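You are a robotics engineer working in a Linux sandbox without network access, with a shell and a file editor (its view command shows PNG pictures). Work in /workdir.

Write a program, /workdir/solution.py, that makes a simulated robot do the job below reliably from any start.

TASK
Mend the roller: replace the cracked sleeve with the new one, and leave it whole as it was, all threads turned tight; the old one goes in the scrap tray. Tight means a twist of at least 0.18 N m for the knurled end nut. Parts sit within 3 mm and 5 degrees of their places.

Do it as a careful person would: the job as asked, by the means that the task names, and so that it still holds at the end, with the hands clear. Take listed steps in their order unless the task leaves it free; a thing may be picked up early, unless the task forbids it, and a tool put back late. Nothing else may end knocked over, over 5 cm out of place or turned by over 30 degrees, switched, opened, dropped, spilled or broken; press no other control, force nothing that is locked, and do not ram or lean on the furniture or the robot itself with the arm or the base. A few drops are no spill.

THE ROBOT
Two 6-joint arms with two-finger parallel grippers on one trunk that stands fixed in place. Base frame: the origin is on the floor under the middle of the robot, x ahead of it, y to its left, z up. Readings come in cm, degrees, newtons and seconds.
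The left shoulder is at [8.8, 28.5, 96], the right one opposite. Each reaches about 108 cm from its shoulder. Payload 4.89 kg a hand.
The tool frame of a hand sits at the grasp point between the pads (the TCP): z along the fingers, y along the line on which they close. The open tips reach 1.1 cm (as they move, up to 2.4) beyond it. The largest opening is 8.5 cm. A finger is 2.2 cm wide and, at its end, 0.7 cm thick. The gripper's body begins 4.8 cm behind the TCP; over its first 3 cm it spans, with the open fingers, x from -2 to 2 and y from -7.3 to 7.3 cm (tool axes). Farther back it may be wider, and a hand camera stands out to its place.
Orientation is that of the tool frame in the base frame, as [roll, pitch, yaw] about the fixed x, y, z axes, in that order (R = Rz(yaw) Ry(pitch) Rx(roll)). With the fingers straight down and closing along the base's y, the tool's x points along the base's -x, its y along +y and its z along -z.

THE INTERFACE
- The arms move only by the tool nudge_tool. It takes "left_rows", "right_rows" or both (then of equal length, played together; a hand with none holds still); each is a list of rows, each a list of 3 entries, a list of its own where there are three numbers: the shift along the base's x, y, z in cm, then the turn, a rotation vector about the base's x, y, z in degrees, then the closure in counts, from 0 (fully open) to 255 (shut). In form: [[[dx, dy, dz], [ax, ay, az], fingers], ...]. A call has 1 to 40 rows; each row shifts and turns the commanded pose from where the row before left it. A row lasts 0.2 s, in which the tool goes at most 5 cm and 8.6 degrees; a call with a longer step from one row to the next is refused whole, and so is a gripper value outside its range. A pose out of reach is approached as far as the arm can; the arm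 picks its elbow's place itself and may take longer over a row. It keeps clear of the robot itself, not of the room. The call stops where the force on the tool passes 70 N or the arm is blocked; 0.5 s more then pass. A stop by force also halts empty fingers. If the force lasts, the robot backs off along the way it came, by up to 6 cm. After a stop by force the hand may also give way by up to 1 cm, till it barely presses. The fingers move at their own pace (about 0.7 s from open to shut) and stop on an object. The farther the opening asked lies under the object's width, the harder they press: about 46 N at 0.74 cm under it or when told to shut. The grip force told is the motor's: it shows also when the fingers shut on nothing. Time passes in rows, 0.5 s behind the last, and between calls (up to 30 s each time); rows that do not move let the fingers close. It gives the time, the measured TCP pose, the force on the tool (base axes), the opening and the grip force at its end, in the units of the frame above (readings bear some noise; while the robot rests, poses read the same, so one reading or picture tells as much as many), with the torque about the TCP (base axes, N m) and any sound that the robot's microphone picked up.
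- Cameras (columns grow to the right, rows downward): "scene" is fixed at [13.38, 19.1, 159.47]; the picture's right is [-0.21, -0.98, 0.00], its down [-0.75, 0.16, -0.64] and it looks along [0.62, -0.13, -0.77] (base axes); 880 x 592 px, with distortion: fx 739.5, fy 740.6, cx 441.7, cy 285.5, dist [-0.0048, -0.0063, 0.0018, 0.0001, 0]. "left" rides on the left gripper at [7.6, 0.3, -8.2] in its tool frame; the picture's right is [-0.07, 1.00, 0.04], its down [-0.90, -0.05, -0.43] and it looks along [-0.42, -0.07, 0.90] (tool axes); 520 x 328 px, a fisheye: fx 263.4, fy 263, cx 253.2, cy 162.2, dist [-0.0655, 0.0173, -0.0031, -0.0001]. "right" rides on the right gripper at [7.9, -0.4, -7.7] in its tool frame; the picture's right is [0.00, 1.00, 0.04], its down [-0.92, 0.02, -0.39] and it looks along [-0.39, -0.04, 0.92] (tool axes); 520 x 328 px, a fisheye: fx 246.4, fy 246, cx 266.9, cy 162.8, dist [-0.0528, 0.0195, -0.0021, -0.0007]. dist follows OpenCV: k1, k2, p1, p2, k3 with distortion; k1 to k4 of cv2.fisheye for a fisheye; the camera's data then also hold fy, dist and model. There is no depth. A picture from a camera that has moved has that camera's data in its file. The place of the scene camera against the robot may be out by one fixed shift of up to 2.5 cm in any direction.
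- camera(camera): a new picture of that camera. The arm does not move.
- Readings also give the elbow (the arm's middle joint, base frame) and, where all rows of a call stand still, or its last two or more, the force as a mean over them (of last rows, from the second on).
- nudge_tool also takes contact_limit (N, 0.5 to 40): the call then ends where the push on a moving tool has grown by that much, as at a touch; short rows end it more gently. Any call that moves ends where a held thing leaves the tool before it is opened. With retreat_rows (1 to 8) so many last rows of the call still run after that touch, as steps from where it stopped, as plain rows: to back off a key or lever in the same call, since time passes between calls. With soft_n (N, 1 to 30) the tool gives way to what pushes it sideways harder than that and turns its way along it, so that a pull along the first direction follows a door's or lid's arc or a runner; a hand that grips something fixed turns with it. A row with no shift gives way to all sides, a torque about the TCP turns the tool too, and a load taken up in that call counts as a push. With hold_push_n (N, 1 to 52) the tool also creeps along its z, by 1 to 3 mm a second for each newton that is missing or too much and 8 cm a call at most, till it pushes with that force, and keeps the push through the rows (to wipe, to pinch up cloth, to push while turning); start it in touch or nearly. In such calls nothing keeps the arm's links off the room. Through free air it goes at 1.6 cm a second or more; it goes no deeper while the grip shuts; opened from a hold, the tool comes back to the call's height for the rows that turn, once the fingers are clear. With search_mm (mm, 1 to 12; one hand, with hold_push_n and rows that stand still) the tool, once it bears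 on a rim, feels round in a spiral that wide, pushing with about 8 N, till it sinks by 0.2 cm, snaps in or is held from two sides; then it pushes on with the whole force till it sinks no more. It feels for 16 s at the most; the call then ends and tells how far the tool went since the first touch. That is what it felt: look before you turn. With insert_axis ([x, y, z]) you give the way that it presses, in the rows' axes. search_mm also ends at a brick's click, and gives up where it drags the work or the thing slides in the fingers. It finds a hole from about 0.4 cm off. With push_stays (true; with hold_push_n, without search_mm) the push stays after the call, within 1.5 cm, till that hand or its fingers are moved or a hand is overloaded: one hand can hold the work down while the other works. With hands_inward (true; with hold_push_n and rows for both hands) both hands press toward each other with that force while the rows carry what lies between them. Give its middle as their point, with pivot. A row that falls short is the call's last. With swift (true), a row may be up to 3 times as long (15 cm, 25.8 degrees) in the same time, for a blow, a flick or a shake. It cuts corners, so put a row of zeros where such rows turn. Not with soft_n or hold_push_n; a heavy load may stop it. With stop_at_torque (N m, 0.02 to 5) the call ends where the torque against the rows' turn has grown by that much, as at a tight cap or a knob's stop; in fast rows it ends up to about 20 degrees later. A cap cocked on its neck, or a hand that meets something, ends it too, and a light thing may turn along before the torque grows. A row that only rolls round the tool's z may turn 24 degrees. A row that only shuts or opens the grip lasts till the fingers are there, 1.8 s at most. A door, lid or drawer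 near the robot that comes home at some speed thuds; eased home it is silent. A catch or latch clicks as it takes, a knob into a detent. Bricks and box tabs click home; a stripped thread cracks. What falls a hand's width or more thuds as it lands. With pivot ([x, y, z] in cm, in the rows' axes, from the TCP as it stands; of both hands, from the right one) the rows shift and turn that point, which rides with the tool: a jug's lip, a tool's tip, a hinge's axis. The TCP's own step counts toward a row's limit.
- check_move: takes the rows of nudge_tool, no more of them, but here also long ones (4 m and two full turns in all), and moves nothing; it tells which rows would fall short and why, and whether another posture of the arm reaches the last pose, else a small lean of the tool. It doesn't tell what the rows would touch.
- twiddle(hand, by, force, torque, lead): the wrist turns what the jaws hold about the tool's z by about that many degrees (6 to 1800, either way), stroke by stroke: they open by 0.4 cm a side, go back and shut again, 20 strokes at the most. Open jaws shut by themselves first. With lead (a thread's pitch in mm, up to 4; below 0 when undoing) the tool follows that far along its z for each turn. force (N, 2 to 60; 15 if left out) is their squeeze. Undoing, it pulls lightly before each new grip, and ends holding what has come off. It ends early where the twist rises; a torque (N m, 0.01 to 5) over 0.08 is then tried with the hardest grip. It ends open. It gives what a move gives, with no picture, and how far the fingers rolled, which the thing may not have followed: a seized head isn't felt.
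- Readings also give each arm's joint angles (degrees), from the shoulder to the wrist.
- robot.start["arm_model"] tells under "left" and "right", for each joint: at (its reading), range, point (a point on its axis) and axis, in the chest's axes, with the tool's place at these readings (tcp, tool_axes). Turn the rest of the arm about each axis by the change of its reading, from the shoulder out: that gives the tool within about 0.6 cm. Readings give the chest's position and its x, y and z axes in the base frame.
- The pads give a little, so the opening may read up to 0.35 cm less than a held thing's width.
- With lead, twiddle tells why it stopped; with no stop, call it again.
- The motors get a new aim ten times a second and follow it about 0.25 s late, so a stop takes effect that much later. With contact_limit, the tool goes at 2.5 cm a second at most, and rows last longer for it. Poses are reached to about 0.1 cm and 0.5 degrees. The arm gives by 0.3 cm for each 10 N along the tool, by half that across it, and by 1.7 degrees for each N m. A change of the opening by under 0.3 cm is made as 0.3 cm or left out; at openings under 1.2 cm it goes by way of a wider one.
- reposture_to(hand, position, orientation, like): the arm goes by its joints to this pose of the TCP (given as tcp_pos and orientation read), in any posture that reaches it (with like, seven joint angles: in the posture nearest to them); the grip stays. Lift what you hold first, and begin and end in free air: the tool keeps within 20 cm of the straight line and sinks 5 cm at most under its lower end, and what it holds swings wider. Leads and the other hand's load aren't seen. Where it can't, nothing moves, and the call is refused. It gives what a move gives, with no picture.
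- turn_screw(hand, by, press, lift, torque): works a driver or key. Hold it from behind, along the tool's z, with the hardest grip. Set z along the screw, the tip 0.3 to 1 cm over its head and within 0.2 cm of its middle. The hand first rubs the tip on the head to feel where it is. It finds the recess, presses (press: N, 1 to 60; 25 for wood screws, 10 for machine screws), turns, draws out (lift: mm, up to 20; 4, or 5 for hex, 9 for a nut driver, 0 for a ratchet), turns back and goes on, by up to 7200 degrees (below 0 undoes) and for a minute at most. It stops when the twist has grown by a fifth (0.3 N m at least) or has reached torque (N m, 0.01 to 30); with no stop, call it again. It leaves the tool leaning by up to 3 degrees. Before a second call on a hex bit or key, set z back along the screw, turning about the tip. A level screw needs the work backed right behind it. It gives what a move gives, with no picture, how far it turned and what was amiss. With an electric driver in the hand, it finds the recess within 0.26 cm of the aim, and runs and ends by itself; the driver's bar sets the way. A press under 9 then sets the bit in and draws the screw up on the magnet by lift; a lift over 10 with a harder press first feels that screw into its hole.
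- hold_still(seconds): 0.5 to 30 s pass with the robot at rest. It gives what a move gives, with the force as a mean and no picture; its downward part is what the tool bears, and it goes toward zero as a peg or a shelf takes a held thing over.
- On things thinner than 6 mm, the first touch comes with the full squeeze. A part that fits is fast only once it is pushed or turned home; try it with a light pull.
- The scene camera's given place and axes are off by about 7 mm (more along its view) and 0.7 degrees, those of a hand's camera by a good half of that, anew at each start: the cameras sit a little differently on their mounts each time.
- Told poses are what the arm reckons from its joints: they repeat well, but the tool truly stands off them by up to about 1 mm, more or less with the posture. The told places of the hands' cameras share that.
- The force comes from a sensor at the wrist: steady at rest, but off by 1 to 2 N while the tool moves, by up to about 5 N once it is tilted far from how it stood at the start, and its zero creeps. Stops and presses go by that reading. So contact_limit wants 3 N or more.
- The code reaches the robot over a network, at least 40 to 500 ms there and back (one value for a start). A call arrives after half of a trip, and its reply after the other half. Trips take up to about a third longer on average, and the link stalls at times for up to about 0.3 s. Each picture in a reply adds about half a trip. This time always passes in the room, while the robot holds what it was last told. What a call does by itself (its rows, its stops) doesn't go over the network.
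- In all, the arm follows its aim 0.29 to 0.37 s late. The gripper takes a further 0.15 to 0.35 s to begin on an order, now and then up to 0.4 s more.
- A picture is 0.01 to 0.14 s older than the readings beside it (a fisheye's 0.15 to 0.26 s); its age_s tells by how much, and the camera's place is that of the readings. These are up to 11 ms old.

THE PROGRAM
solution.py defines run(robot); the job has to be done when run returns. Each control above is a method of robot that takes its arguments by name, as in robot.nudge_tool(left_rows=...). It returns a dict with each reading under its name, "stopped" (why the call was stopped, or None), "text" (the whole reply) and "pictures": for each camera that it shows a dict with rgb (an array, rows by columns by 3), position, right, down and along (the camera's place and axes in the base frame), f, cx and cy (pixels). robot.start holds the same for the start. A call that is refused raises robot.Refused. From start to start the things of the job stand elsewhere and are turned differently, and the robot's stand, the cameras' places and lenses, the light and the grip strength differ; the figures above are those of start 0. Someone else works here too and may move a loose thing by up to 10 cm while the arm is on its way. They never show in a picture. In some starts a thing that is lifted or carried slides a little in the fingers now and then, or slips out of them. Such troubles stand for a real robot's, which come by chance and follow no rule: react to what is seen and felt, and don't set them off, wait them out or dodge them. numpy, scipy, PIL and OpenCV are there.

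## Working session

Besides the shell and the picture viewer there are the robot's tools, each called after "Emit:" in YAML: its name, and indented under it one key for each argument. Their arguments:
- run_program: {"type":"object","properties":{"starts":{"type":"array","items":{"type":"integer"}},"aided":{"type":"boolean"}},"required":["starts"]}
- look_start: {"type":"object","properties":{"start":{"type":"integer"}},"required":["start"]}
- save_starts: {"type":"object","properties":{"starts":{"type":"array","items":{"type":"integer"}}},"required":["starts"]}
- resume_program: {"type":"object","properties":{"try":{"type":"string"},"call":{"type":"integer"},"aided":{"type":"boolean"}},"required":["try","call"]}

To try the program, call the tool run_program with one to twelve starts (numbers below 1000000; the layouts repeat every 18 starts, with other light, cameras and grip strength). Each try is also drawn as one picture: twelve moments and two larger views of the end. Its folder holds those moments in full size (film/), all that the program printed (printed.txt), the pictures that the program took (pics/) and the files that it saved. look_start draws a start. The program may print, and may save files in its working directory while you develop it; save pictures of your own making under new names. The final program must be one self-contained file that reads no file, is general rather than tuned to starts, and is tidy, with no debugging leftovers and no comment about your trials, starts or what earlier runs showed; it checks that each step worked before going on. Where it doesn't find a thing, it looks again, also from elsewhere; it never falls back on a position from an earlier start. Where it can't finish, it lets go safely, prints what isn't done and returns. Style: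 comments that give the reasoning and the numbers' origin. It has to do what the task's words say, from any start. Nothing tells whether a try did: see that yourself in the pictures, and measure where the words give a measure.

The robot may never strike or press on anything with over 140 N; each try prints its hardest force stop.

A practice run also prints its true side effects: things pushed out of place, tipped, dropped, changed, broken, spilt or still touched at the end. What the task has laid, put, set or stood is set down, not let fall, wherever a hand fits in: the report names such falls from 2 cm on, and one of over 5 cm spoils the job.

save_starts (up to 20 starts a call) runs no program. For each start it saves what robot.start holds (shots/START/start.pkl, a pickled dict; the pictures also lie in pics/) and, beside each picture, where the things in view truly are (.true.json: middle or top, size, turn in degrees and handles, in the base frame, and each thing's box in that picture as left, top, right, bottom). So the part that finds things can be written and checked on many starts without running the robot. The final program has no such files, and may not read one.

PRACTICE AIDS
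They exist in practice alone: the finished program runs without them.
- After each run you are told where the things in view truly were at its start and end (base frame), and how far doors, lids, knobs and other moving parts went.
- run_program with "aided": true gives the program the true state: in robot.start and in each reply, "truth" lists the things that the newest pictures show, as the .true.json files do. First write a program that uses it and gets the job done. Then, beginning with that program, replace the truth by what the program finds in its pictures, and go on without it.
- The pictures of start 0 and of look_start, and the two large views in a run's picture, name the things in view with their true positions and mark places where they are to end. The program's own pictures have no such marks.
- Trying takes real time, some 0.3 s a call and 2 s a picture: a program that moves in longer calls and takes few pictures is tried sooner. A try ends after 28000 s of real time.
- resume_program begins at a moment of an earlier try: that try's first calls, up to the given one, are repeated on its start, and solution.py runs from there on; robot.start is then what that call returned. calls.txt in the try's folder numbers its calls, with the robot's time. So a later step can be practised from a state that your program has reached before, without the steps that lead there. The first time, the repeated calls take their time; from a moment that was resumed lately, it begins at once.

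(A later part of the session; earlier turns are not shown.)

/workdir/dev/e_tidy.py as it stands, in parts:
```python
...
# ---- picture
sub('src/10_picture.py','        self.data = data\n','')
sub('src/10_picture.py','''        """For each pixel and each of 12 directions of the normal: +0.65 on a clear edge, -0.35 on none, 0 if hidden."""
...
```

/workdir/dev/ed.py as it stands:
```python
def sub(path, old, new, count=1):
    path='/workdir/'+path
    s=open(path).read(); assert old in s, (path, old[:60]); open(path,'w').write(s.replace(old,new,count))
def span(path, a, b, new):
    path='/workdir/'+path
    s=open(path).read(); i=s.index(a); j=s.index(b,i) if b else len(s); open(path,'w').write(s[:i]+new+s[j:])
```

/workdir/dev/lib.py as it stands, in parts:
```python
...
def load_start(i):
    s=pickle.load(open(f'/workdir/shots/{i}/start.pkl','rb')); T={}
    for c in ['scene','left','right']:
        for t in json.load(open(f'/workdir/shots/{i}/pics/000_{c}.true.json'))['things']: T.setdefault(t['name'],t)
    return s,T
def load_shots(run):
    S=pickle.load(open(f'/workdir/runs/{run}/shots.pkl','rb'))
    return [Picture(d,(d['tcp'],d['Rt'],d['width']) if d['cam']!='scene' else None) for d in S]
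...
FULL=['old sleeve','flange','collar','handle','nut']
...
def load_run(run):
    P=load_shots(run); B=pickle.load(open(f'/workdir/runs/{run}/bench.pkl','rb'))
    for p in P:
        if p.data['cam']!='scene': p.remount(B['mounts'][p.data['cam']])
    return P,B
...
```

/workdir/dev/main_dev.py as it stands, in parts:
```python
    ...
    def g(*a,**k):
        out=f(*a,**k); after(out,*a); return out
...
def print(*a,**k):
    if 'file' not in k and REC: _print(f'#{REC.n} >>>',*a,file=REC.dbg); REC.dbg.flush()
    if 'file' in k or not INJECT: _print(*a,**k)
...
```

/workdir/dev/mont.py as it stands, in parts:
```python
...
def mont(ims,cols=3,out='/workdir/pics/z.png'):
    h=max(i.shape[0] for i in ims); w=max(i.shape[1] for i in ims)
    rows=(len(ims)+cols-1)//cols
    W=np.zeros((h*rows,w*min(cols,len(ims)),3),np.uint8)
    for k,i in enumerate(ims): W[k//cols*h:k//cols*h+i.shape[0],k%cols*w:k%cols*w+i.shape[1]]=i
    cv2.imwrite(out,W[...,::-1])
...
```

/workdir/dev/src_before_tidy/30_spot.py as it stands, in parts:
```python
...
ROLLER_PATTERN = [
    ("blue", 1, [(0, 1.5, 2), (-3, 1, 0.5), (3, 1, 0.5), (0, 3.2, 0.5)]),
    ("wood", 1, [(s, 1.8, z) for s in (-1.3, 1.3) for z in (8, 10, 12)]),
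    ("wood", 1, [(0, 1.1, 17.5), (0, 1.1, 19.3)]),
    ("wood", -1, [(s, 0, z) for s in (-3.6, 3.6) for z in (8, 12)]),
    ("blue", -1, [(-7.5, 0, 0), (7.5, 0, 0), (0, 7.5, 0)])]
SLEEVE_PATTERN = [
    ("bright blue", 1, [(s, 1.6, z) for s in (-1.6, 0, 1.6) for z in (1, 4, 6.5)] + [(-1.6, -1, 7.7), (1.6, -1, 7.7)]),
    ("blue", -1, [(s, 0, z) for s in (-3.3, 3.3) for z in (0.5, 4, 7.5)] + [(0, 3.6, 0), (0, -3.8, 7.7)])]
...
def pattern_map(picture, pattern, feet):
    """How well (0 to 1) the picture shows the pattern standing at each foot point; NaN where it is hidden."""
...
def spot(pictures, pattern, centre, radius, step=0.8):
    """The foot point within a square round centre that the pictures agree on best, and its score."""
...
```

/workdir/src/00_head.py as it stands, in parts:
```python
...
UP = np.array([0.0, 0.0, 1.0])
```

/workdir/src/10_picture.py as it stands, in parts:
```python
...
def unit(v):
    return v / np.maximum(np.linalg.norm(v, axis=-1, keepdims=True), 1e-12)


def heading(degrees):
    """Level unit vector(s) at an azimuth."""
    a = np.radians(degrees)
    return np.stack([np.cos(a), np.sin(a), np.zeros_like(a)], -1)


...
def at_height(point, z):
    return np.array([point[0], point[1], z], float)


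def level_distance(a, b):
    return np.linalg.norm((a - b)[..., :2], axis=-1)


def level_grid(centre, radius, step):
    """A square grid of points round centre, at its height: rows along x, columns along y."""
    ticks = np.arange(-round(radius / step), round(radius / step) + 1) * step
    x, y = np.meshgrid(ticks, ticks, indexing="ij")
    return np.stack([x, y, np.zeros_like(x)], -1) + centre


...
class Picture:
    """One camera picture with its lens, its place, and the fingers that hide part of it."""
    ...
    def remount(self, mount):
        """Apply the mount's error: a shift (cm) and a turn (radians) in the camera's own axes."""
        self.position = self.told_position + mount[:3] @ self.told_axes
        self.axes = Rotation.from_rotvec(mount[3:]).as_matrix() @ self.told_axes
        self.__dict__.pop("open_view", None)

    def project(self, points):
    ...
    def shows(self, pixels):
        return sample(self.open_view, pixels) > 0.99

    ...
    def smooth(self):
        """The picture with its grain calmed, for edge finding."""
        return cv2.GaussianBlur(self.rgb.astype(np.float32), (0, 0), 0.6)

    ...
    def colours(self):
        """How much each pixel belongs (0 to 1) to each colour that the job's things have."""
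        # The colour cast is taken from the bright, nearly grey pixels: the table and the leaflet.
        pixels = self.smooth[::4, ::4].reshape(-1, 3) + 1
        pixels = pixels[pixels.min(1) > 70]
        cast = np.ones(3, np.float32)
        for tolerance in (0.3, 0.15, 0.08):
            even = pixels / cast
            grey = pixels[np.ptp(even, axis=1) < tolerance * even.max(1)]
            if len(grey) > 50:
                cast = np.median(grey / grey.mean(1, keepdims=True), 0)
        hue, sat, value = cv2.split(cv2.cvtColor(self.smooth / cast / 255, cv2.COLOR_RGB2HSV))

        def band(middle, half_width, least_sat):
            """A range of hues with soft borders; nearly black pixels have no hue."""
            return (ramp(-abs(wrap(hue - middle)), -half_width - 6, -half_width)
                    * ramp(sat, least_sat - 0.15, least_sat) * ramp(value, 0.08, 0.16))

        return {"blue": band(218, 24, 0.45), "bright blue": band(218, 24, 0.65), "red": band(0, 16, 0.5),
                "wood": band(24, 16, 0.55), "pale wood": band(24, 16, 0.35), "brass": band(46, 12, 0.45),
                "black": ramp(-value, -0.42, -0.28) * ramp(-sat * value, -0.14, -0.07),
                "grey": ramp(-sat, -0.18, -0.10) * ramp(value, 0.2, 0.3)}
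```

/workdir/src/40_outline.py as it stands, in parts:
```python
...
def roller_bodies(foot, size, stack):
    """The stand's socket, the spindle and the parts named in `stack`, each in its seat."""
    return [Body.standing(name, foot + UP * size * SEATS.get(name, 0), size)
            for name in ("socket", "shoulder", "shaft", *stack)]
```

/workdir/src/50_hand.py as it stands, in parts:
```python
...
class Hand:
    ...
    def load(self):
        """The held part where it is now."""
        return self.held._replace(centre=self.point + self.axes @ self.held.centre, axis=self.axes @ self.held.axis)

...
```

Emit:
run_program:
  starts: [36,37,38,39,40,41,42,43,44,45,46,47]

```text
start 36: the program ran to its end; ended at 596 s after 270 calls; force stops 0; side effects: none; picture: runs/020_start36/film.png
truly, at the start (base frame, cm): new sleeve middle [56.5, 15.6, 76.5], turned -116.0 degrees; end flange middle [67.3, 9.4, 87.4], turned -44.0 degrees; brass collar middle [67.3, 9.4, 88.5], turned -44.0 degrees; roller handle middle [67.3, 9.4, 91.1], turned -44.0 degrees; knurled end nut middle [67.3, 9.4, 94.1], turned -44.0 degrees; cracked sleeve middle [67.3, 9.4, 82.9], turned -44.0 degrees; scrap top [87.6, -13.1, 73.1], turned -48.0 degrees
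truly, at the end (base frame, cm): new sleeve middle [67.4, 9.3, 82.9], turned -124.0 degrees; end flange middle [67.3, 9.3, 87.4], turned -75.0 degrees; brass collar middle [67.3, 9.4, 88.5], turned -16.0 degrees; roller handle middle [67.3, 9.4, 91.1], turned -32.0 degrees; knurled end nut middle [67.3, 9.4, 94.1], turned 135.0 degrees; cracked sleeve middle [88.1, -13.5, 77.0], turned 70.0 degrees; scrap top [87.6, -13.1, 73.1], turned -48.0 degrees
The nut is tightened to 0.42 N m.
The roller is mended.

start 37: the program ran to its end; ended at 611 s after 270 calls; force stops 0; side effects: none; picture: runs/020_start37/film.png
truly, at the start (base frame, cm): new sleeve middle [52.3, -1.5, 76.8], turned -96.0 degrees; end flange middle [71.9, 5.0, 87.5], turned 0.0 degrees; brass collar middle [71.9, 5.0, 88.6], turned 0.0 degrees; roller handle middle [71.9, 5.0, 91.1], turned 0.0 degrees; knurled end nut middle [71.9, 5.0, 94.1], turned 0.0 degrees; cracked sleeve middle [71.9, 5.0, 83.1], turned 0.0 degrees; scrap top [99.3, 4.0, 73.4], turned 6.0 degrees; roller spindle middle [71.9, 5.0, 84.0], turned 0.0 degrees; leaflet middle [70.4, 44.8, 86.3], turned 10.0 degrees
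truly, at the end (base frame, cm): new sleeve middle [72.0, 5.0, 83.1], turned -89.0 degrees; end flange middle [72.0, 5.0, 87.5], turned -14.0 degrees; brass collar middle [71.9, 5.0, 88.6], turned 0.0 degrees; roller handle middle [71.9, 5.0, 91.1], turned -2.0 degrees; knurled end nut middle [71.9, 5.0, 94.1], turned -60.0 degrees; cracked sleeve middle [99.8, 4.1, 77.2], turned 24.0 degrees; scrap top [99.3, 4.0, 73.4], turned 6.0 degrees
The nut is tightened to 0.44 N m.
The roller is mended.

start 38: the program ran to its end; ended at 604 s after 265 calls; force stops 0; side effects: none; picture: runs/020_start38/film.png
truly, at the start (base frame, cm): new sleeve middle [44.7, 7.4, 77.3], turned -90.0 degrees; end flange middle [64.8, 3.8, 88.4], turned -5.0 degrees; brass collar middle [64.8, 3.8, 89.5], turned -5.0 degrees; roller handle middle [64.8, 3.8, 92.2], turned -5.0 degrees; knurled end nut middle [64.8, 3.8, 95.2], turned -5.0 degrees; cracked sleeve middle [64.8, 3.8, 83.8], turned -5.0 degrees; scrap top [95.6, -2.7, 73.8], turned 13.0 degrees; leaflet middle [66.9, 38.4, 87.1], turned -11.0 degrees; roller spindle middle [64.8, 3.8, 84.8], turned -5.0 degrees
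truly, at the end (base frame, cm): new sleeve middle [64.8, 3.8, 83.8], turned -106.0 degrees; end flange middle [64.8, 3.8, 88.4], turned -9.0 degrees; brass collar middle [64.7, 3.8, 89.5], turned 8.0 degrees; roller handle middle [64.8, 3.8, 92.2], turned 38.0 degrees; knurled end nut middle [64.8, 3.8, 95.2], turned 52.0 degrees; cracked sleeve middle [96.5, -2.9, 77.8], turned 62.0 degrees; scrap top [95.7, -2.7, 73.8], turned 13.0 degrees
The nut is tightened to 0.41 N m.
The roller is mended.

start 39: the program ran to its end; ended at 665 s after 314 calls; force stops 0; side effects: none; picture: runs/020_start39/film.png
truly, at the start (base frame, cm): new sleeve middle [70.3, 22.4, 77.5], turned 175.0 degrees; end flange middle [75.5, 3.4, 88.0], turned -49.0 degrees; brass collar middle [75.5, 3.4, 89.0], turned -49.0 degrees; roller handle middle [75.5, 3.4, 91.5], turned -49.0 degrees; knurled end nut middle [75.5, 3.4, 94.4], turned -49.0 degrees; cracked sleeve middle [75.5, 3.4, 83.7], turned -49.0 degrees; scrap top [90.0, -21.0, 74.1], turned -41.0 degrees
truly, at the end (base frame, cm): new sleeve middle [75.5, 3.4, 83.6], turned 141.0 degrees; end flange middle [75.5, 3.4, 88.0], turned 10.0 degrees; roller handle middle [75.5, 3.4, 91.5], turned -139.0 degrees; knurled end nut middle [75.5, 3.4, 94.4], turned 122.0 degrees; cracked sleeve middle [90.0, -21.4, 77.9], turned -139.0 degrees; scrap top [90.0, -21.0, 74.1], turned -41.0 degrees
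Trouble: the handle left the fingers.
The nut is tightened to 0.44 N m.
The roller is mended.

start 40: the program ran to its end; ended at 698 s after 331 calls; force stops 0; side effects: none; picture: runs/020_start40/film.png
truly, at the start (base frame, cm): new sleeve middle [57.0, 20.2, 77.1], turned -56.0 degrees; end flange middle [65.9, 9.2, 87.9], turned -41.0 degrees; brass collar middle [65.9, 9.2, 89.0], turned -41.0 degrees; roller handle middle [65.9, 9.2, 91.6], turned -41.0 degrees; knurled end nut middle [65.9, 9.2, 94.6], turned -41.0 degrees; cracked sleeve middle [65.9, 9.2, 83.5], turned -41.0 degrees; scrap top [87.2, -13.9, 73.6], turned -50.0 degrees
truly, at the end (base frame, cm): new sleeve middle [65.9, 9.2, 83.4], turned -116.0 degrees; end flange middle [65.9, 9.3, 87.9], turned -8.0 degrees; brass collar middle [65.9, 9.3, 89.0], turned 117.0 degrees; roller handle middle [65.9, 9.3, 91.6], turned 108.0 degrees; knurled end nut middle [65.9, 9.2, 94.6], turned 33.0 degrees; cracked sleeve middle [87.5, -14.1, 77.5], turned -133.0 degrees; scrap top [87.2, -13.9, 73.6], turned -50.0 degrees
Trouble: the flange left the fingers.
Trouble: the handle is not where it was.
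The nut is tightened to 0.44 N m.
The roller is mended.

start 41: the program ran to its end; ended at 684 s after 320 calls; force stops 0; side effects: none; picture: runs/020_start41/film.png
truly, at the start (base frame, cm): new sleeve middle [46.1, -6.1, 77.8], turned 5.0 degrees; end flange middle [69.6, 4.9, 88.9], turned 2.0 degrees; brass collar middle [69.6, 4.9, 90.0], turned 2.0 degrees; roller handle middle [69.6, 4.9, 92.7], turned 2.0 degrees; knurled end nut middle [69.6, 4.9, 95.8], turned 2.0 degrees; cracked sleeve middle [69.6, 4.9, 84.3], turned 2.0 degrees; scrap top [97.7, 1.2, 74.2], turned -13.0 degrees; leaflet middle [59.1, 44.4, 87.2], turned 9.0 degrees; roller spindle middle [69.6, 4.9, 85.3], turned 2.0 degrees
truly, at the end (base frame, cm): new sleeve middle [69.7, 4.9, 84.3], turned 15.0 degrees; end flange middle [69.7, 4.9, 88.9], turned 15.0 degrees; brass collar middle [69.6, 5.0, 90.0], turned 30.0 degrees; roller handle middle [69.6, 5.0, 92.7], turned 14.0 degrees; knurled end nut middle [69.6, 4.9, 95.8], turned -144.0 degrees; cracked sleeve middle [98.3, 1.4, 78.2], turned 71.0 degrees; scrap top [97.7, 1.2, 74.2], turned -13.0 degrees; leaflet middle [59.1, 44.4, 87.2], turned 9.0 degrees
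Trouble: the roller's outline is not recognised in the hand camera.
The nut is tightened to 0.42 N m.
The roller is mended.

start 42: the program ran to its end; ended at 718 s after 281 calls; force stops 0; side effects: none; picture: runs/020_start42/film.png
truly, at the start (base frame, cm): new sleeve middle [51.4, 7.8, 76.5], turned 104.0 degrees; end flange middle [59.6, -7.4, 87.6], turned -42.0 degrees; brass collar middle [59.6, -7.4, 88.6], turned -42.0 degrees; roller handle middle [59.6, -7.4, 91.3], turned -42.0 degrees; knurled end nut middle [59.6, -7.4, 94.3], turned -42.0 degrees; cracked sleeve middle [59.6, -7.4, 83.0], turned -42.0 degrees; scrap top [79.4, -26.2, 73.0], turned -42.0 degrees
truly, at the end (base frame, cm): new sleeve middle [59.6, -7.4, 83.0], turned 39.0 degrees; end flange middle [59.6, -7.4, 87.5], turned -58.0 degrees; brass collar middle [59.6, -7.4, 88.6], turned -5.0 degrees; roller handle middle [59.6, -7.4, 91.3], turned -44.0 degrees; knurled end nut middle [59.6, -7.4, 94.3], turned 64.0 degrees; cracked sleeve middle [79.9, -26.5, 76.9], turned -147.0 degrees; scrap top [79.4, -26.2, 73.0], turned -42.0 degrees
The nut is tightened to 0.45 N m.
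The roller is mended.

start 43: the program ran to its end; ended at 561 s after 266 calls; force stops 0; side effects: none; picture: runs/020_start43/film.png
truly, at the start (base frame, cm): new sleeve middle [58.4, 1.6, 75.9], turned -40.0 degrees; end flange middle [67.5, -6.2, 86.6], turned -93.0 degrees; brass collar middle [67.5, -6.2, 87.6], turned -93.0 degrees; roller handle middle [67.5, -6.2, 90.2], turned -93.0 degrees; knurled end nut middle [67.5, -6.2, 93.1], turned -93.0 degrees; cracked sleeve middle [67.5, -6.2, 82.2], turned -93.0 degrees; scrap top [61.0, -36.7, 72.5], turned -73.0 degrees; roller spindle middle [67.5, -6.2, 83.1], turned -93.0 degrees; scrap tray middle [61.0, -36.7, 73.6], turned -73.0 degrees
truly, at the end (base frame, cm): new sleeve middle [67.5, -6.2, 82.2], turned -129.0 degrees; end flange middle [67.4, -6.2, 86.6], turned -137.0 degrees; brass collar middle [67.5, -6.2, 87.6], turned -122.0 degrees; roller handle middle [67.5, -6.2, 90.2], turned -123.0 degrees; knurled end nut middle [67.5, -6.2, 93.1], turned 61.0 degrees; cracked sleeve middle [60.9, -37.4, 76.3], turned -162.0 degrees; scrap top [61.0, -36.7, 72.5], turned -73.0 degrees
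The nut is tightened to 0.47 N m.
The roller is mended.

start 44: the program ran to its end; ended at 651 s after 290 calls; force stops 0; side effects: none; picture: runs/020_start44/film.png
truly, at the start (base frame, cm): new sleeve middle [68.8, 22.6, 76.3], turned -75.0 degrees; end flange middle [79.5, 14.1, 86.7], turned -47.0 degrees; brass collar middle [79.5, 14.1, 87.8], turned -47.0 degrees; roller handle middle [79.5, 14.1, 90.3], turned -47.0 degrees; knurled end nut middle [79.5, 14.1, 93.2], turned -47.0 degrees; cracked sleeve middle [79.5, 14.1, 82.4], turned -47.0 degrees; scrap top [97.1, -6.6, 73.0], turned -62.0 degrees
truly, at the end (base frame, cm): new sleeve middle [79.4, 14.1, 82.4], turned -101.0 degrees; end flange middle [79.4, 14.1, 86.7], turned -34.0 degrees; brass collar middle [79.5, 14.1, 87.8], turned -49.0 degrees; roller handle middle [79.5, 14.1, 90.3], turned -33.0 degrees; knurled end nut middle [79.5, 14.1, 93.2], turned 109.0 degrees; cracked sleeve middle [95.5, -6.9, 76.7], turned 67.0 degrees; scrap top [97.1, -6.6, 73.0], turned -62.0 degrees
Trouble: the nut is not where it was.
The nut is tightened to 0.48 N m.
The roller is mended.

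start 45: the program ran to its end; ended at 664 s after 274 calls; force stops 0; side effects: none; picture: runs/020_start45/film.png
truly, at the start (base frame, cm): new sleeve middle [48.5, 19.7, 77.0], turned 17.0 degrees; end flange middle [64.7, 4.0, 88.1], turned -38.0 degrees; brass collar middle [64.7, 4.0, 89.2], turned -38.0 degrees; roller handle middle [64.7, 4.0, 91.9], turned -38.0 degrees; knurled end nut middle [64.7, 4.0, 94.9], turned -38.0 degrees; cracked sleeve middle [64.7, 4.0, 83.5], turned -38.0 degrees; scrap top [83.4, -17.1, 73.4], turned -26.0 degrees; roller spindle middle [64.7, 4.0, 84.5], turned -38.0 degrees
truly, at the end (base frame, cm): new sleeve middle [64.7, 4.0, 83.5], turned -49.0 degrees; end flange middle [64.7, 4.0, 88.1], turned 110.0 degrees; brass collar middle [64.7, 4.0, 89.2], turned -9.0 degrees; roller handle middle [64.7, 4.0, 91.9], turned -69.0 degrees; knurled end nut middle [64.7, 4.0, 94.9], turned -4.0 degrees; cracked sleeve middle [83.4, -17.5, 77.4], turned -144.0 degrees; scrap top [83.4, -17.1, 73.4], turned -26.0 degrees
The nut is tightened to 0.42 N m.
The roller is mended.

start 46: the program ran to its end; ended at 577 s after 265 calls; force stops 0; side effects: none; picture: runs/020_start46/film.png
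truly, at the start (base frame, cm): new sleeve middle [63.4, 19.1, 76.1], turned 82.0 degrees; end flange middle [75.9, 13.2, 86.9], turned -48.0 degrees; brass collar middle [75.9, 13.2, 87.9], turned -48.0 degrees; roller handle middle [75.9, 13.2, 90.5], turned -48.0 degrees; knurled end nut middle [75.9, 13.2, 93.5], turned -48.0 degrees; cracked sleeve middle [75.9, 13.2, 82.4], turned -48.0 degrees; scrap top [94.0, -11.9, 72.7], turned -47.0 degrees
truly, at the end (base frame, cm): new sleeve middle [75.9, 13.2, 82.4], turned 75.0 degrees; end flange middle [75.9, 13.3, 86.9], turned -64.0 degrees; brass collar middle [75.9, 13.2, 87.9], turned -20.0 degrees; roller handle middle [75.9, 13.3, 90.5], turned -19.0 degrees; knurled end nut middle [75.9, 13.2, 93.5], turned -93.0 degrees; cracked sleeve middle [94.3, -12.3, 76.5], turned 49.0 degrees; scrap top [94.0, -11.9, 72.7], turned -47.0 degrees
The nut is tightened to 0.41 N m.
The roller is mended.

start 47: the program ran to its end; ended at 573 s after 271 calls; force stops 0; side effects: none; picture: runs/020_start47/film.png
truly, at the start (base frame, cm): new sleeve middle [69.2, 21.2, 77.7], turned -163.0 degrees; end flange middle [71.6, 2.5, 89.1], turned -50.0 degrees; brass collar middle [71.6, 2.5, 90.2], turned -50.0 degrees; roller handle middle [71.6, 2.5, 92.9], turned -50.0 degrees; knurled end nut middle [71.6, 2.5, 96.0], turned -50.0 degrees; cracked sleeve middle [71.6, 2.5, 84.4], turned -50.0 degrees; scrap top [86.7, -21.8, 74.1], turned -59.0 degrees
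truly, at the end (base frame, cm): new sleeve middle [71.6, 2.4, 84.4], turned 162.0 degrees; end flange middle [71.6, 2.5, 89.1], turned -66.0 degrees; brass collar middle [71.5, 2.4, 90.2], turned -7.0 degrees; roller handle middle [71.5, 2.4, 92.9], turned -7.0 degrees; knurled end nut middle [71.6, 2.5, 96.0], turned -120.0 degrees; cracked sleeve middle [86.2, -22.4, 78.1], turned 48.0 degrees; scrap top [86.7, -21.8, 74.1], turned -59.0 degrees
The nut is tightened to 0.49 N m.
The roller is mended.
```

```bash
cd /workdir; head -14 runs/020_start41/dbg.txt | cut -c1-200; for r in runs/020*; do echo $r $(grep -m1 -B1 calibrated $r/dbg.txt | cut -c1-120| tr '\n' ' '); done
```

```text
#3 t4 s0 spot   blue 1 [67.2  7.2 73. ] 0.77
#3 t4 s0 spot   blue 1 [67.2  7.2 73. ] 0.77
#5 t8 s1 spot   blue 1 [71.2  4.4 73. ] 0.71
#28 >>> Trouble: the roller's outline is not recognised in the hand camera.
#30 t57 s13 spot   blue 1 [67.2  7.2 73. ] 0.77
#30 t57 s13 spot   blue 1 [67.2  7.2 73. ] 0.78
#32 t61 s14 spot   blue 1 [70.8  4.4 73. ] 0.73
#54 t97 s25 calibrated   right 0.82 [69.61  4.97 73.91] 0.99 [ 0.83 -0.07 -0.34]
#57 t107 s25 calibrated   right 0.82 [69.61  4.97 73.9 ] 0.99 [ 0.83 -0.07 -0.36]
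#57 t107 s25 spot   bright blue 11 [46.41 -6.23 73.9 ] 0.96
#57 t107 s25 spot   bright blue 11 [46.01 -6.03 73.9 ] 0.97
#57 t107 s25 spot   red 11 [98.41  2.57 73.9 ] 0.95
#59 t114 s26 on_spindle nut at [69.6   5.01 95.8 ] ax [-0.  0.  1.] 0.81 0.88 -0.02
#93 t215 s27 held nut at [69.58  5.12 99.64] ax [-0. -0.  1.] 
runs/020_start36 #5 t8 s1 spot blue 1 [67.6 8.8 73. ] 0.51 #27 t43 s12 calibrated left 0.75 [67.33 9.31 72.56] 0.97 [ 0.24 -0.01 0.18]
runs/020_start37 #5 t9 s1 spot blue 1 [72. 4.8 73. ] 0.27 #28 t51 s12 calibrated left 0.75 [71.93 5. 73.02] 0.95 [-0.07 0.05 -0.53]
runs/020_start38 #5 t9 s1 spot blue 1 [64.4 3.6 73. ] 0.42 #27 t47 s12 calibrated right 0.81 [64.72 3.77 73.25] 0.99 [ 0.32 0.29 -0.39]
runs/020_start39 #5 t8 s1 spot blue 1 [75.2 3.2 73. ] 0.63 #27 t43 s12 calibrated left 0.80 [75.47 3.45 73.69] 0.93 [ 0.32 0.36 -0.06]
runs/020_start40 #5 t8 s1 spot blue 1 [65.6 9.6 73. ] 0.64 #28 t47 s12 calibrated right 0.78 [65.89 9.24 73.28] 0.96 [ 0.19 -0.13 -0.45]
runs/020_start41 #32 t61 s14 spot blue 1 [70.8 4.4 73. ] 0.73 #54 t97 s25 calibrated right 0.82 [69.61 4.97 73.91] 0.99 [ 0.83 -0.07 -0.34]
runs/020_start42 #5 t8 s1 spot blue 1 [60. -7.6 73. ] 0.34 #27 t50 s12 calibrated right 0.79 [59.64 -7.42 72.59] 0.98 [ 0.26 -0.02 -0.45]
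runs/020_start43 #5 t8 s1 spot blue 1 [66.4 -6.8 73. ] 0.46 #27 t40 s12 calibrated right 0.79 [67.45 -6.23 72.05] 0.95 [ 0.04 0.13 -1.09]
runs/020_start44 #5 t8 s1 spot blue 1 [78.8 14.4 73. ] 0.51 #27 t45 s12 calibrated left 0.80 [79.43 14.06 72.56] 0.93 [0.01 0.25 0.37]
runs/020_start45 #5 t10 s1 spot blue 1 [65.2 3.6 73. ] 0.74 #27 t51 s12 calibrated right 0.79 [64.63 4.09 73.01] 0.99 [ 0.13 -0.23 -0.59]
runs/020_start46 #5 t7 s1 spot blue 1 [75.2 13.6 73. ] 0.39 #27 t42 s12 calibrated left 0.81 [75.89 13.21 72.28] 0.96 [ 0.14 0.11 -0.51]
runs/020_start47 #5 t8 s1 spot blue 1 [72.8 2.8 73. ] 0.36 #28 t48 s12 calibrated left 0.83 [71.56 2.48 73.5 ] 1.01 [ 0.38 -0.06 -0.49]
```

View /workdir/runs/020_start39/film.png

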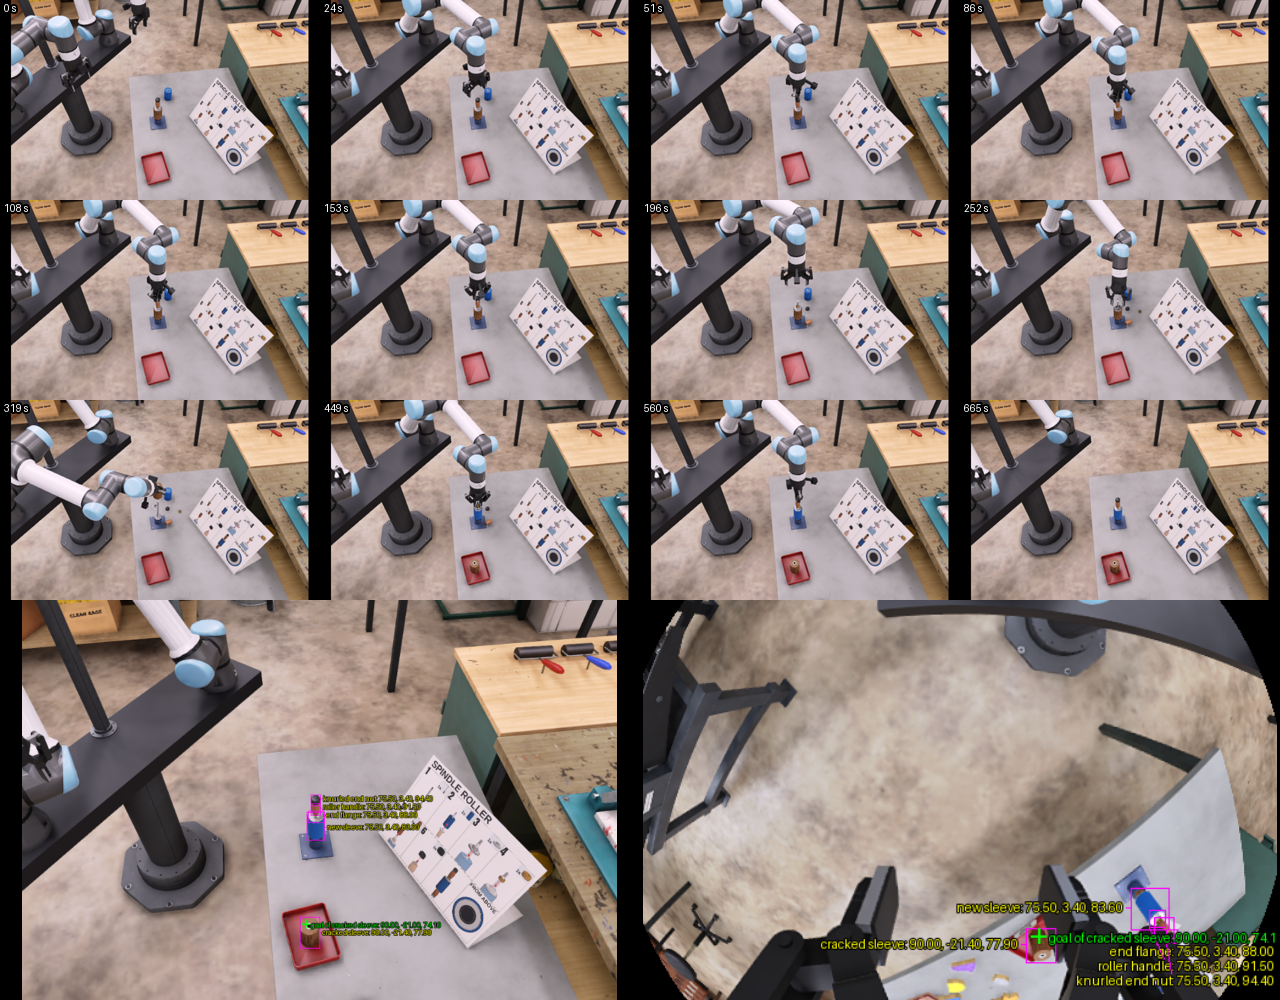

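```bash
cd /workdir/dev && cat mont.py; cat > t31.py <<'EOF'
from lib import *
ims=[]
P,B=load_run('020_start39'); p=[p for p in P if p.data['tag'].startswith('on_spindle nut')][-1]; ims.append(p.rgb[::-1,::-1].copy())
for r in ('020_start37','020_start41','020_start42','020_start47','020_start46'):
    P=load_shots(r); B=pickle.load(open(f'../runs/{r}/bench.pkl','rb')); p=P[1]
    foot,sc=spot([p],ROLLER_PATTERN,at_height(B['foot'],73),18,0.4)
    print(r,foot,sc,[round(float(pattern_map(p,[x],foot[None])[0]),2) for x in ROLLER_PATTERN])
    im=p.rgb.copy(); toward=unit((p.position-foot)*(1,1,0)); fr=np.array([np.cross(UP,toward),toward,UP])
    for c,w,pts in ROLLER_PATTERN:
        for q in p.project(foot+np.array(pts)@fr): cv2.circle(im,tuple(q.round().astype(int)),1,(0,255,0) if w>0 else (255,0,255),-1)
    ims.append(im[::-1,::-1].copy())
mont(ims,3)
EOF
python3 t31.py
```

```text
import sys,pickle,cv2,numpy as np
# usage: mont.py run idx... ; hand pictures are turned upright
def mont(ims,cols=3,out='/workdir/pics/z.png'):
    h=max(i.shape[0] for i in ims); w=max(i.shape[1] for i in ims)
    rows=(len(ims)+cols-1)//cols
    W=np.zeros((h*rows,w*min(cols,len(ims)),3),np.uint8)
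    for k,i in enumerate(ims): W[k//cols*h:k//cols*h+i.shape[0],k%cols*w:k%cols*w+i.shape[1]]=i
    cv2.imwrite(out,W[...,::-1])
if __name__=='__main__':
    S=pickle.load(open(sys.argv[1]+'/shots.pkl','rb'))
    idx=[int(a) for a in sys.argv[2:]] or range(len(S))
    ims=[]
    for i in idx:
        im=np.ascontiguousarray(S[i]['rgb'])
        if S[i]['cam']=='scene': im=cv2.resize(im,(488,328),interpolation=cv2.INTER_AREA)
        im=im.copy(); cv2.putText(im,f"{i} {S[i]['cam']} {S[i]['tag']}",(5,15),0,.5,(0,255,0),1); ims.append(im)
    mont(ims)
020_start37 [71.93  4.6  73.  ] 0.2572147377635687 [0.45, 0.57, 1.0, 1.0, 1.0]
020_start41 [71.21  4.57 73.  ] 0.7148283421993256 [0.71, 1.0, 1.0, 1.0, 1.0]
020_start42 [60.05 -7.82 73.  ] 0.35839668375214545 [0.47, 0.77, 1.0, 1.0, 1.0]
020_start47 [72.75  2.88 73.  ] 0.34213303717677523 [0.38, 1.0, 0.9, 1.0, 1.0]
020_start46 [75.49 13.62 73.  ] 0.3663538372182393 [0.52, 0.7, 1.0, 1.0, 1.0]
```

View /workdir/pics/z.png

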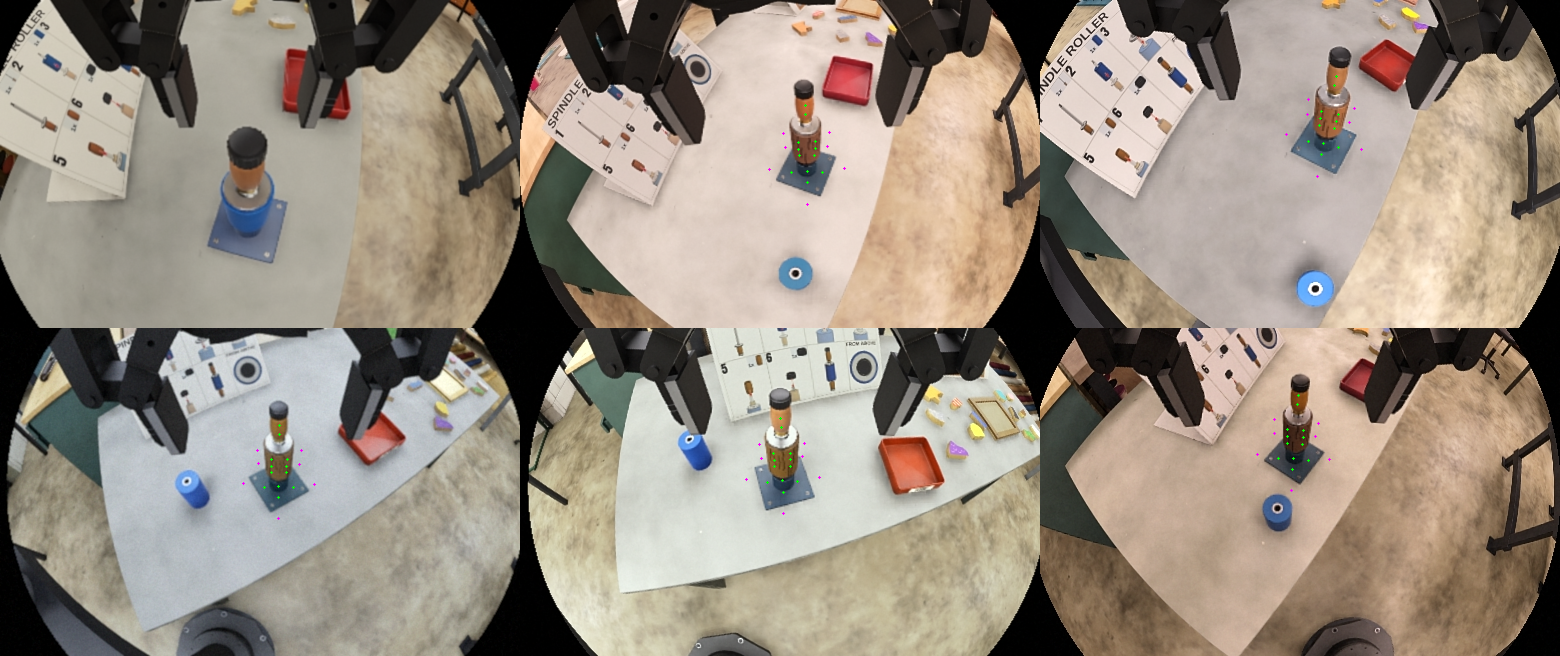

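```bash
cd /workdir/dev && cat > firsts.py <<'EOF'
from lib import *
import os,re
def firsts():
    """one survey per start number: (start, scene, side view, 11 survey pictures, true foot, size, mount)"""
    out={}
    for r in sorted(glob.glob('/workdir/runs/0*_start*')):
        n=int(r.split('start')[1]); k=int(r.split('/')[-1][:3])
        if k>=14 and os.path.exists(r+'/bench.pkl') and os.path.exists(r+'/shots.pkl'): out[n]=r.split('/')[-1]
    return out
def first(run):
    f=f'/workdir/dev/cache/first_{run}.pkl'
    if not os.path.exists(f):
        S=pickle.load(open(f'/workdir/runs/{run}/shots.pkl','rb')); pickle.dump((S[:13],pickle.load(open(f'/workdir/runs/{run}/bench.pkl','rb'))),open(f,'wb'))
    S,B=pickle.load(open(f,'rb'))
    return [Picture(d,(d['tcp'],d['Rt'],d['width']) if d['cam']!='scene' else None) for d in S],B
EOF
cat > t32.py <<'EOF'
from firsts import *
def hsv(p):
    pixels = p.smooth[::4, ::4].reshape(-1, 3) + 1; pixels = pixels[pixels.min(1) > 70]; cast = np.ones(3, np.float32)
    for tolerance in (0.3, 0.15, 0.08):
        even = pixels / cast; grey = pixels[np.ptp(even, axis=1) < tolerance * even.max(1)]
        if len(grey) > 50: cast = np.median(grey / grey.mean(1, keepdims=True), 0)
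    return cv2.cvtColor(p.smooth / cast / 255, cv2.COLOR_RGB2HSV)
R={k:[] for k in ('plate','old','handle','new','tray','table','collar','nut','flange')}
F=firsts(); print(len(F))
for n,run in F.items():
    P,B=first(run); foot=B['foot']; s,T=load_start(n%18)
    bodies=roller_bodies(foot,B['size'],FULL)
    for p in P[1:]:
        if p.data['cam']=='scene': continue
        p.remount(B['mounts'][p.data['cam']]); H=hsv(p); toward=unit((p.position-foot)*(1,1,0)); fr=np.array([np.cross(UP,toward),toward,UP])
        def med(pts):
            q=p.project(np.array(pts)); q=q[p.shows(q)]
            if len(q)<3: return None
            q=q.round().astype(int); v=H[q[:,1],q[:,0]]; v[:,0]=(v[:,0]+60)%360-60; return np.r_[np.median(v,0),n]
        S=B['size']
        for k,pts in dict(plate=foot+np.array([(*heading(a)[:2]*3.3,0.5) for a in range(10,171,10)])@fr, old=foot+S*np.array([(s,2.2,z) for s in (-1.2,-.6,0,.6,1.2) for z in (8,10,12)])@fr,
                          handle=foot+S*np.array([(s,1.2,z) for s in (-.5,0,.5) for z in (18,19,20)])@fr, tray=B['tray']+2.5*heading(np.arange(0,360,30.))+.4*UP, table=foot+np.array([(*heading(a)[:2]*8,0) for a in range(10,171,10)])@fr,
                          new=B['last_seen']['new sleeve']+UP*4*S+1.7*heading(np.arange(0,360,30.)) if 'new sleeve' in B['last_seen'] and run[:3] not in('018','019') else np.zeros((1,3))).items():
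            if k in('old','handle') and p is not P[1]: continue
            v=med(pts)
            if v is not None: R[k].append(v)
for k,v in R.items():
    if v:
        v=np.array(v); m=np.array([np.median(v[v[:,3]==n],0) for n in np.unique(v[:,3])])
        print(k,len(m),*[f'{c} {np.percentile(m[:,i],[0,5,50,95,100])}' for i,c in enumerate('HSV')])
EOF
python3 t32.py
```

```text
30
plate 30 H [202.35 204.58 215.67 224.1  224.91] S [0.27 0.29 0.38 0.48 0.5 ] V [0.31 0.34 0.47 0.57 0.63]
old 30 H [16.53 18.56 25.41 32.67 33.43] S [0.47 0.48 0.54 0.64 0.69] V [0.22 0.28 0.38 0.49 0.55]
handle 30 H [16.95 18.54 24.39 33.18 34.1 ] S [0.53 0.54 0.66 0.75 0.77] V [0.4  0.41 0.55 0.68 0.75]
new 15 H [205.73 206.74 212.69 216.45 218.42] S [0.01 0.01 0.59 0.68 0.71] V [0.6  0.62 0.8  0.93 0.96]
tray 30 H [-9.02 -7.89  2.3  11.29 15.31] S [0.55 0.56 0.63 0.78 0.83] V [0.57 0.58 0.73 0.82 0.89]
table 30 H [120.98 138.62 204.17 219.39 231.32] S [0.01 0.01 0.01 0.01 0.02] V [0.56 0.59 0.71 0.87 0.92]
```

Emit:
save_starts:
  starts: [900,901,902,903,904,905,906,907,908,909,910,911,912,913,914,915,916,917,918,919]

```text
shots/900: start.pkl, pics/000_scene.true.json, pics/000_right.true.json, pics/000_left.true.json
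shots/901: start.pkl, pics/000_scene.true.json, pics/000_right.true.json, pics/000_left.true.json
shots/902: start.pkl, pics/000_scene.true.json, pics/000_right.true.json, pics/000_left.true.json
shots/903: start.pkl, pics/000_scene.true.json, pics/000_right.true.json, pics/000_left.true.json
shots/904: start.pkl, pics/000_scene.true.json, pics/000_right.true.json, pics/000_left.true.json
shots/905: start.pkl, pics/000_scene.true.json, pics/000_right.true.json, pics/000_left.true.json
shots/906: start.pkl, pics/000_scene.true.json, pics/000_right.true.json, pics/000_left.true.json
shots/907: start.pkl, pics/000_scene.true.json, pics/000_right.true.json, pics/000_left.true.json
shots/908: start.pkl, pics/000_scene.true.json, pics/000_right.true.json, pics/000_left.true.json
shots/909: start.pkl, pics/000_scene.true.json, pics/000_right.true.json, pics/000_left.true.json
shots/910: start.pkl, pics/000_scene.true.json, pics/000_right.true.json, pics/000_left.true.json
shots/911: start.pkl, pics/000_scene.true.json, pics/000_right.true.json, pics/000_left.true.json
shots/912: start.pkl, pics/000_scene.true.json, pics/000_right.true.json, pics/000_left.true.json
shots/913: start.pkl, pics/000_scene.true.json, pics/000_right.true.json, pics/000_left.true.json
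shots/914: start.pkl, pics/000_scene.true.json, pics/000_right.true.json, pics/000_left.true.json
shots/915: start.pkl, pics/000_scene.true.json, pics/000_right.true.json, pics/000_left.true.json
shots/916: start.pkl, pics/000_scene.true.json, pics/000_right.true.json, pics/000_left.true.json
shots/917: start.pkl, pics/000_scene.true.json, pics/000_right.true.json, pics/000_left.true.json
shots/918: start.pkl, pics/000_scene.true.json, pics/000_right.true.json, pics/000_left.true.json
shots/919: start.pkl, pics/000_scene.true.json, pics/000_right.true.json, pics/000_left.true.json
```

```bash
cd /workdir/dev && python3 - <<'EOF'
from ed import *
sub('src/10_picture.py','''        return {"blue": band(218, 24, 0.45), "bright blue": band(218, 24, 0.65), "red": band(0, 16, 0.5),
                "wood": band(24, 16, 0.55), "pale wood": band(24, 16, 0.35), "brass": band(46, 12, 0.45),''',
'''        return {"blue": band(218, 24, 0.45), "bright blue": band(218, 24, 0.65), "red": band(2, 18, 0.5),
                **{f"b{s}": band(216, 24, s/100) for s in (27,33,55)}, "w45": band(24,16,.45),
                "wood": band(24, 16, 0.55), "pale wood": band(24, 16, 0.35), "brass": band(46, 12, 0.45),''')
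EOF
cat > t33.py <<'EOF'
from firsts import *
def variant(b,w): return [({'blue':b,'wood':w}[c],wt,p) for c,wt,p in ROLLER_PATTERN]
V=[('blue','wood'),('b33','w45'),('b27','w45'),('b27','pale wood'),('b33','wood')]
def tf(pics,pat,true,centre,radius,step,near=6):
    feet=level_grid(centre,radius,step); maps=np.array([pattern_map(p,pat,feet) for p in pics]); seen=np.isfinite(maps).sum(0)
    sc=np.nansum(maps,0)/np.maximum(seen,min(2,len(pics))); g=ndimage.gaussian_filter(sc,0.6/step); d=level_distance(feet,true)<near
    return sc[d][g[d].argmax()],sc[~d][g[~d].argmax()],g[d].max()/g[~d].max()
def scene(n):
    s,T=load_start(n); p=Picture(s['pictures']['scene']); t=T.get('cracked sleeve') or T['knurled end nut']
    if n>=900: print(n,T['new sleeve']['tilt'],end='; ')
    return [tf([p],variant(*v),np.array(t['centre']),np.array([68,0,73.]),45,.8) for v in V]
def side(run):
    P,B=first(run); s,T=load_start(int(run.split('start')[1])%18)
    for p in P[2:13]: p.remount(B['mounts'][p.data['cam']])
    return [tf([P[0]],variant(*v),B['foot'],np.array([68,0,73.]),45,.8) for v in V],[tf([P[1]],variant(*v),B['foot'],at_height(B['foot'],73),30,.4) for v in V],[tf(P[2:13],[({'bright blue':b}.get(c,c),w,p) for c,w,p in SLEEVE_PATTERN],np.array(T['new sleeve']['centre']),B['foot'],40,.8) for b in ('bright blue','b55','blue')]
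from multiprocessing import Pool
def show(name,A,V):
    A=np.array(A); print('\n'+name,len(A))
    for k,v in enumerate(V): print(v,'true',np.sort(A[:,k,0])[:5],'false',np.sort(A[:,k,1])[-4:],'ratio',np.sort(A[:,k,2])[:5])
with Pool(2) as pl:
    show('start scene',pl.map(scene,[*range(36),*range(900,920)]),V); R=pl.map(side,list(firsts().values()))
    show('rest scene',[r[0] for r in R],V); show('side',[r[1] for r in R],V); show('sleeve',[r[2] for r in R],(65,55,45))
EOF
time python3 t33.py
```

```text
913 0; 914 0; 915 0; 916 0; 917 0; 918 0; 919 0; 900 0; 901 0; 902 0; 903 0; 904 0; 905 0; 906 0; 907 0; 908 0; 909 0; 910 0; 911 0; 912 0; 
start scene 56
('blue', 'wood') true [0.1  0.42 0.42 0.46 0.48] false [0.38 0.45 0.52 1.  ] ratio [0.89 1.56 1.8  1.89 1.92]
('b33', 'w45') true [0.1  0.66 0.77 0.83 0.84] false [0.52 0.54 0.54 1.  ] ratio [0.92 1.69 1.72 1.72 2.02]
('b27', 'w45') true [0.1  0.78 0.84 0.86 0.88] false [0.52 0.53 0.54 1.  ] ratio [0.92 1.69 1.71 1.72 2.03]
('b27', 'pale wood') true [0.1  0.78 0.84 0.86 0.88] false [0.54 0.54 0.54 1.  ] ratio [0.95 1.7  1.72 1.75 1.82]
('b33', 'wood') true [0.1  0.47 0.63 0.64 0.65] false [0.39 0.44 0.52 1.  ] ratio [0.89 1.56 1.8  1.89 2.09]

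rest scene 30
('blue', 'wood') true [0.26 0.42 0.43 0.51 0.51] false [0.25 0.35 0.46 1.  ] ratio [0.89 1.9  2.35 2.84 4.26]
('b33', 'w45') true [0.64 0.77 0.85 0.88 0.9 ] false [0.26 0.37 0.51 1.  ] ratio [0.91 2.01 2.2  2.93 4.12]
('b27', 'w45') true [0.8  0.82 0.88 0.95 0.99] false [0.26 0.37 0.51 1.  ] ratio [0.91 2.02 2.2  2.99 4.07]
('b27', 'pale wood') true [0.82 0.86 0.88 0.95 0.99] false [0.37 0.41 0.54 1.  ] ratio [0.95 1.83 2.13 2.98 3.81]
('b33', 'wood') true [0.3  0.62 0.67 0.71 0.72] false [0.24 0.4  0.46 1.  ] ratio [0.9  2.08 2.36 2.93 4.39]

side 30
('blue', 'wood') true [0.26 0.3  0.34 0.36 0.37] false [0.05 0.05 0.06 0.07] ratio [6.3  7.39 7.66 8.21 9.22]
('b33', 'w45') true [0.71 0.78 0.8  0.88 0.88] false [0.05 0.05 0.06 0.08] ratio [12.75 14.26 16.   18.52 19.29]
('b27', 'w45') true [0.78 0.87 0.94 0.94 0.95] false [0.05 0.05 0.06 0.08] ratio [16.03 17.35 17.59 19.34 20.6 ]
('b27', 'pale wood') true [0.78 0.89 0.95 0.95 0.97] false [0.05 0.06 0.06 0.06] ratio [16.45 16.57 16.81 18.42 18.64]
('b33', 'wood') true [0.49 0.52 0.53 0.55 0.55] false [0.05 0.05 0.06 0.08] ratio [10.34 11.49 13.39 13.48 14.74]

sleeve 30
65 true [0.48 0.52 0.55 0.58 0.61] false [0.32 0.34 0.34 0.4 ] ratio [1.7  1.8  1.81 2.02 2.07]
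55 true [0.69 0.7  0.75 0.76 0.81] false [0.36 0.37 0.42 0.44] ratio [1.67 2.01 2.15 2.2  2.24]
45 true [0.74 0.82 0.83 0.84 0.85] false [0.45 0.46 0.47 0.48] ratio [1.65 1.75 1.86 1.87 1.91]
real	0m30.769s
user	0m52.823s
sys	0m4.065s
```

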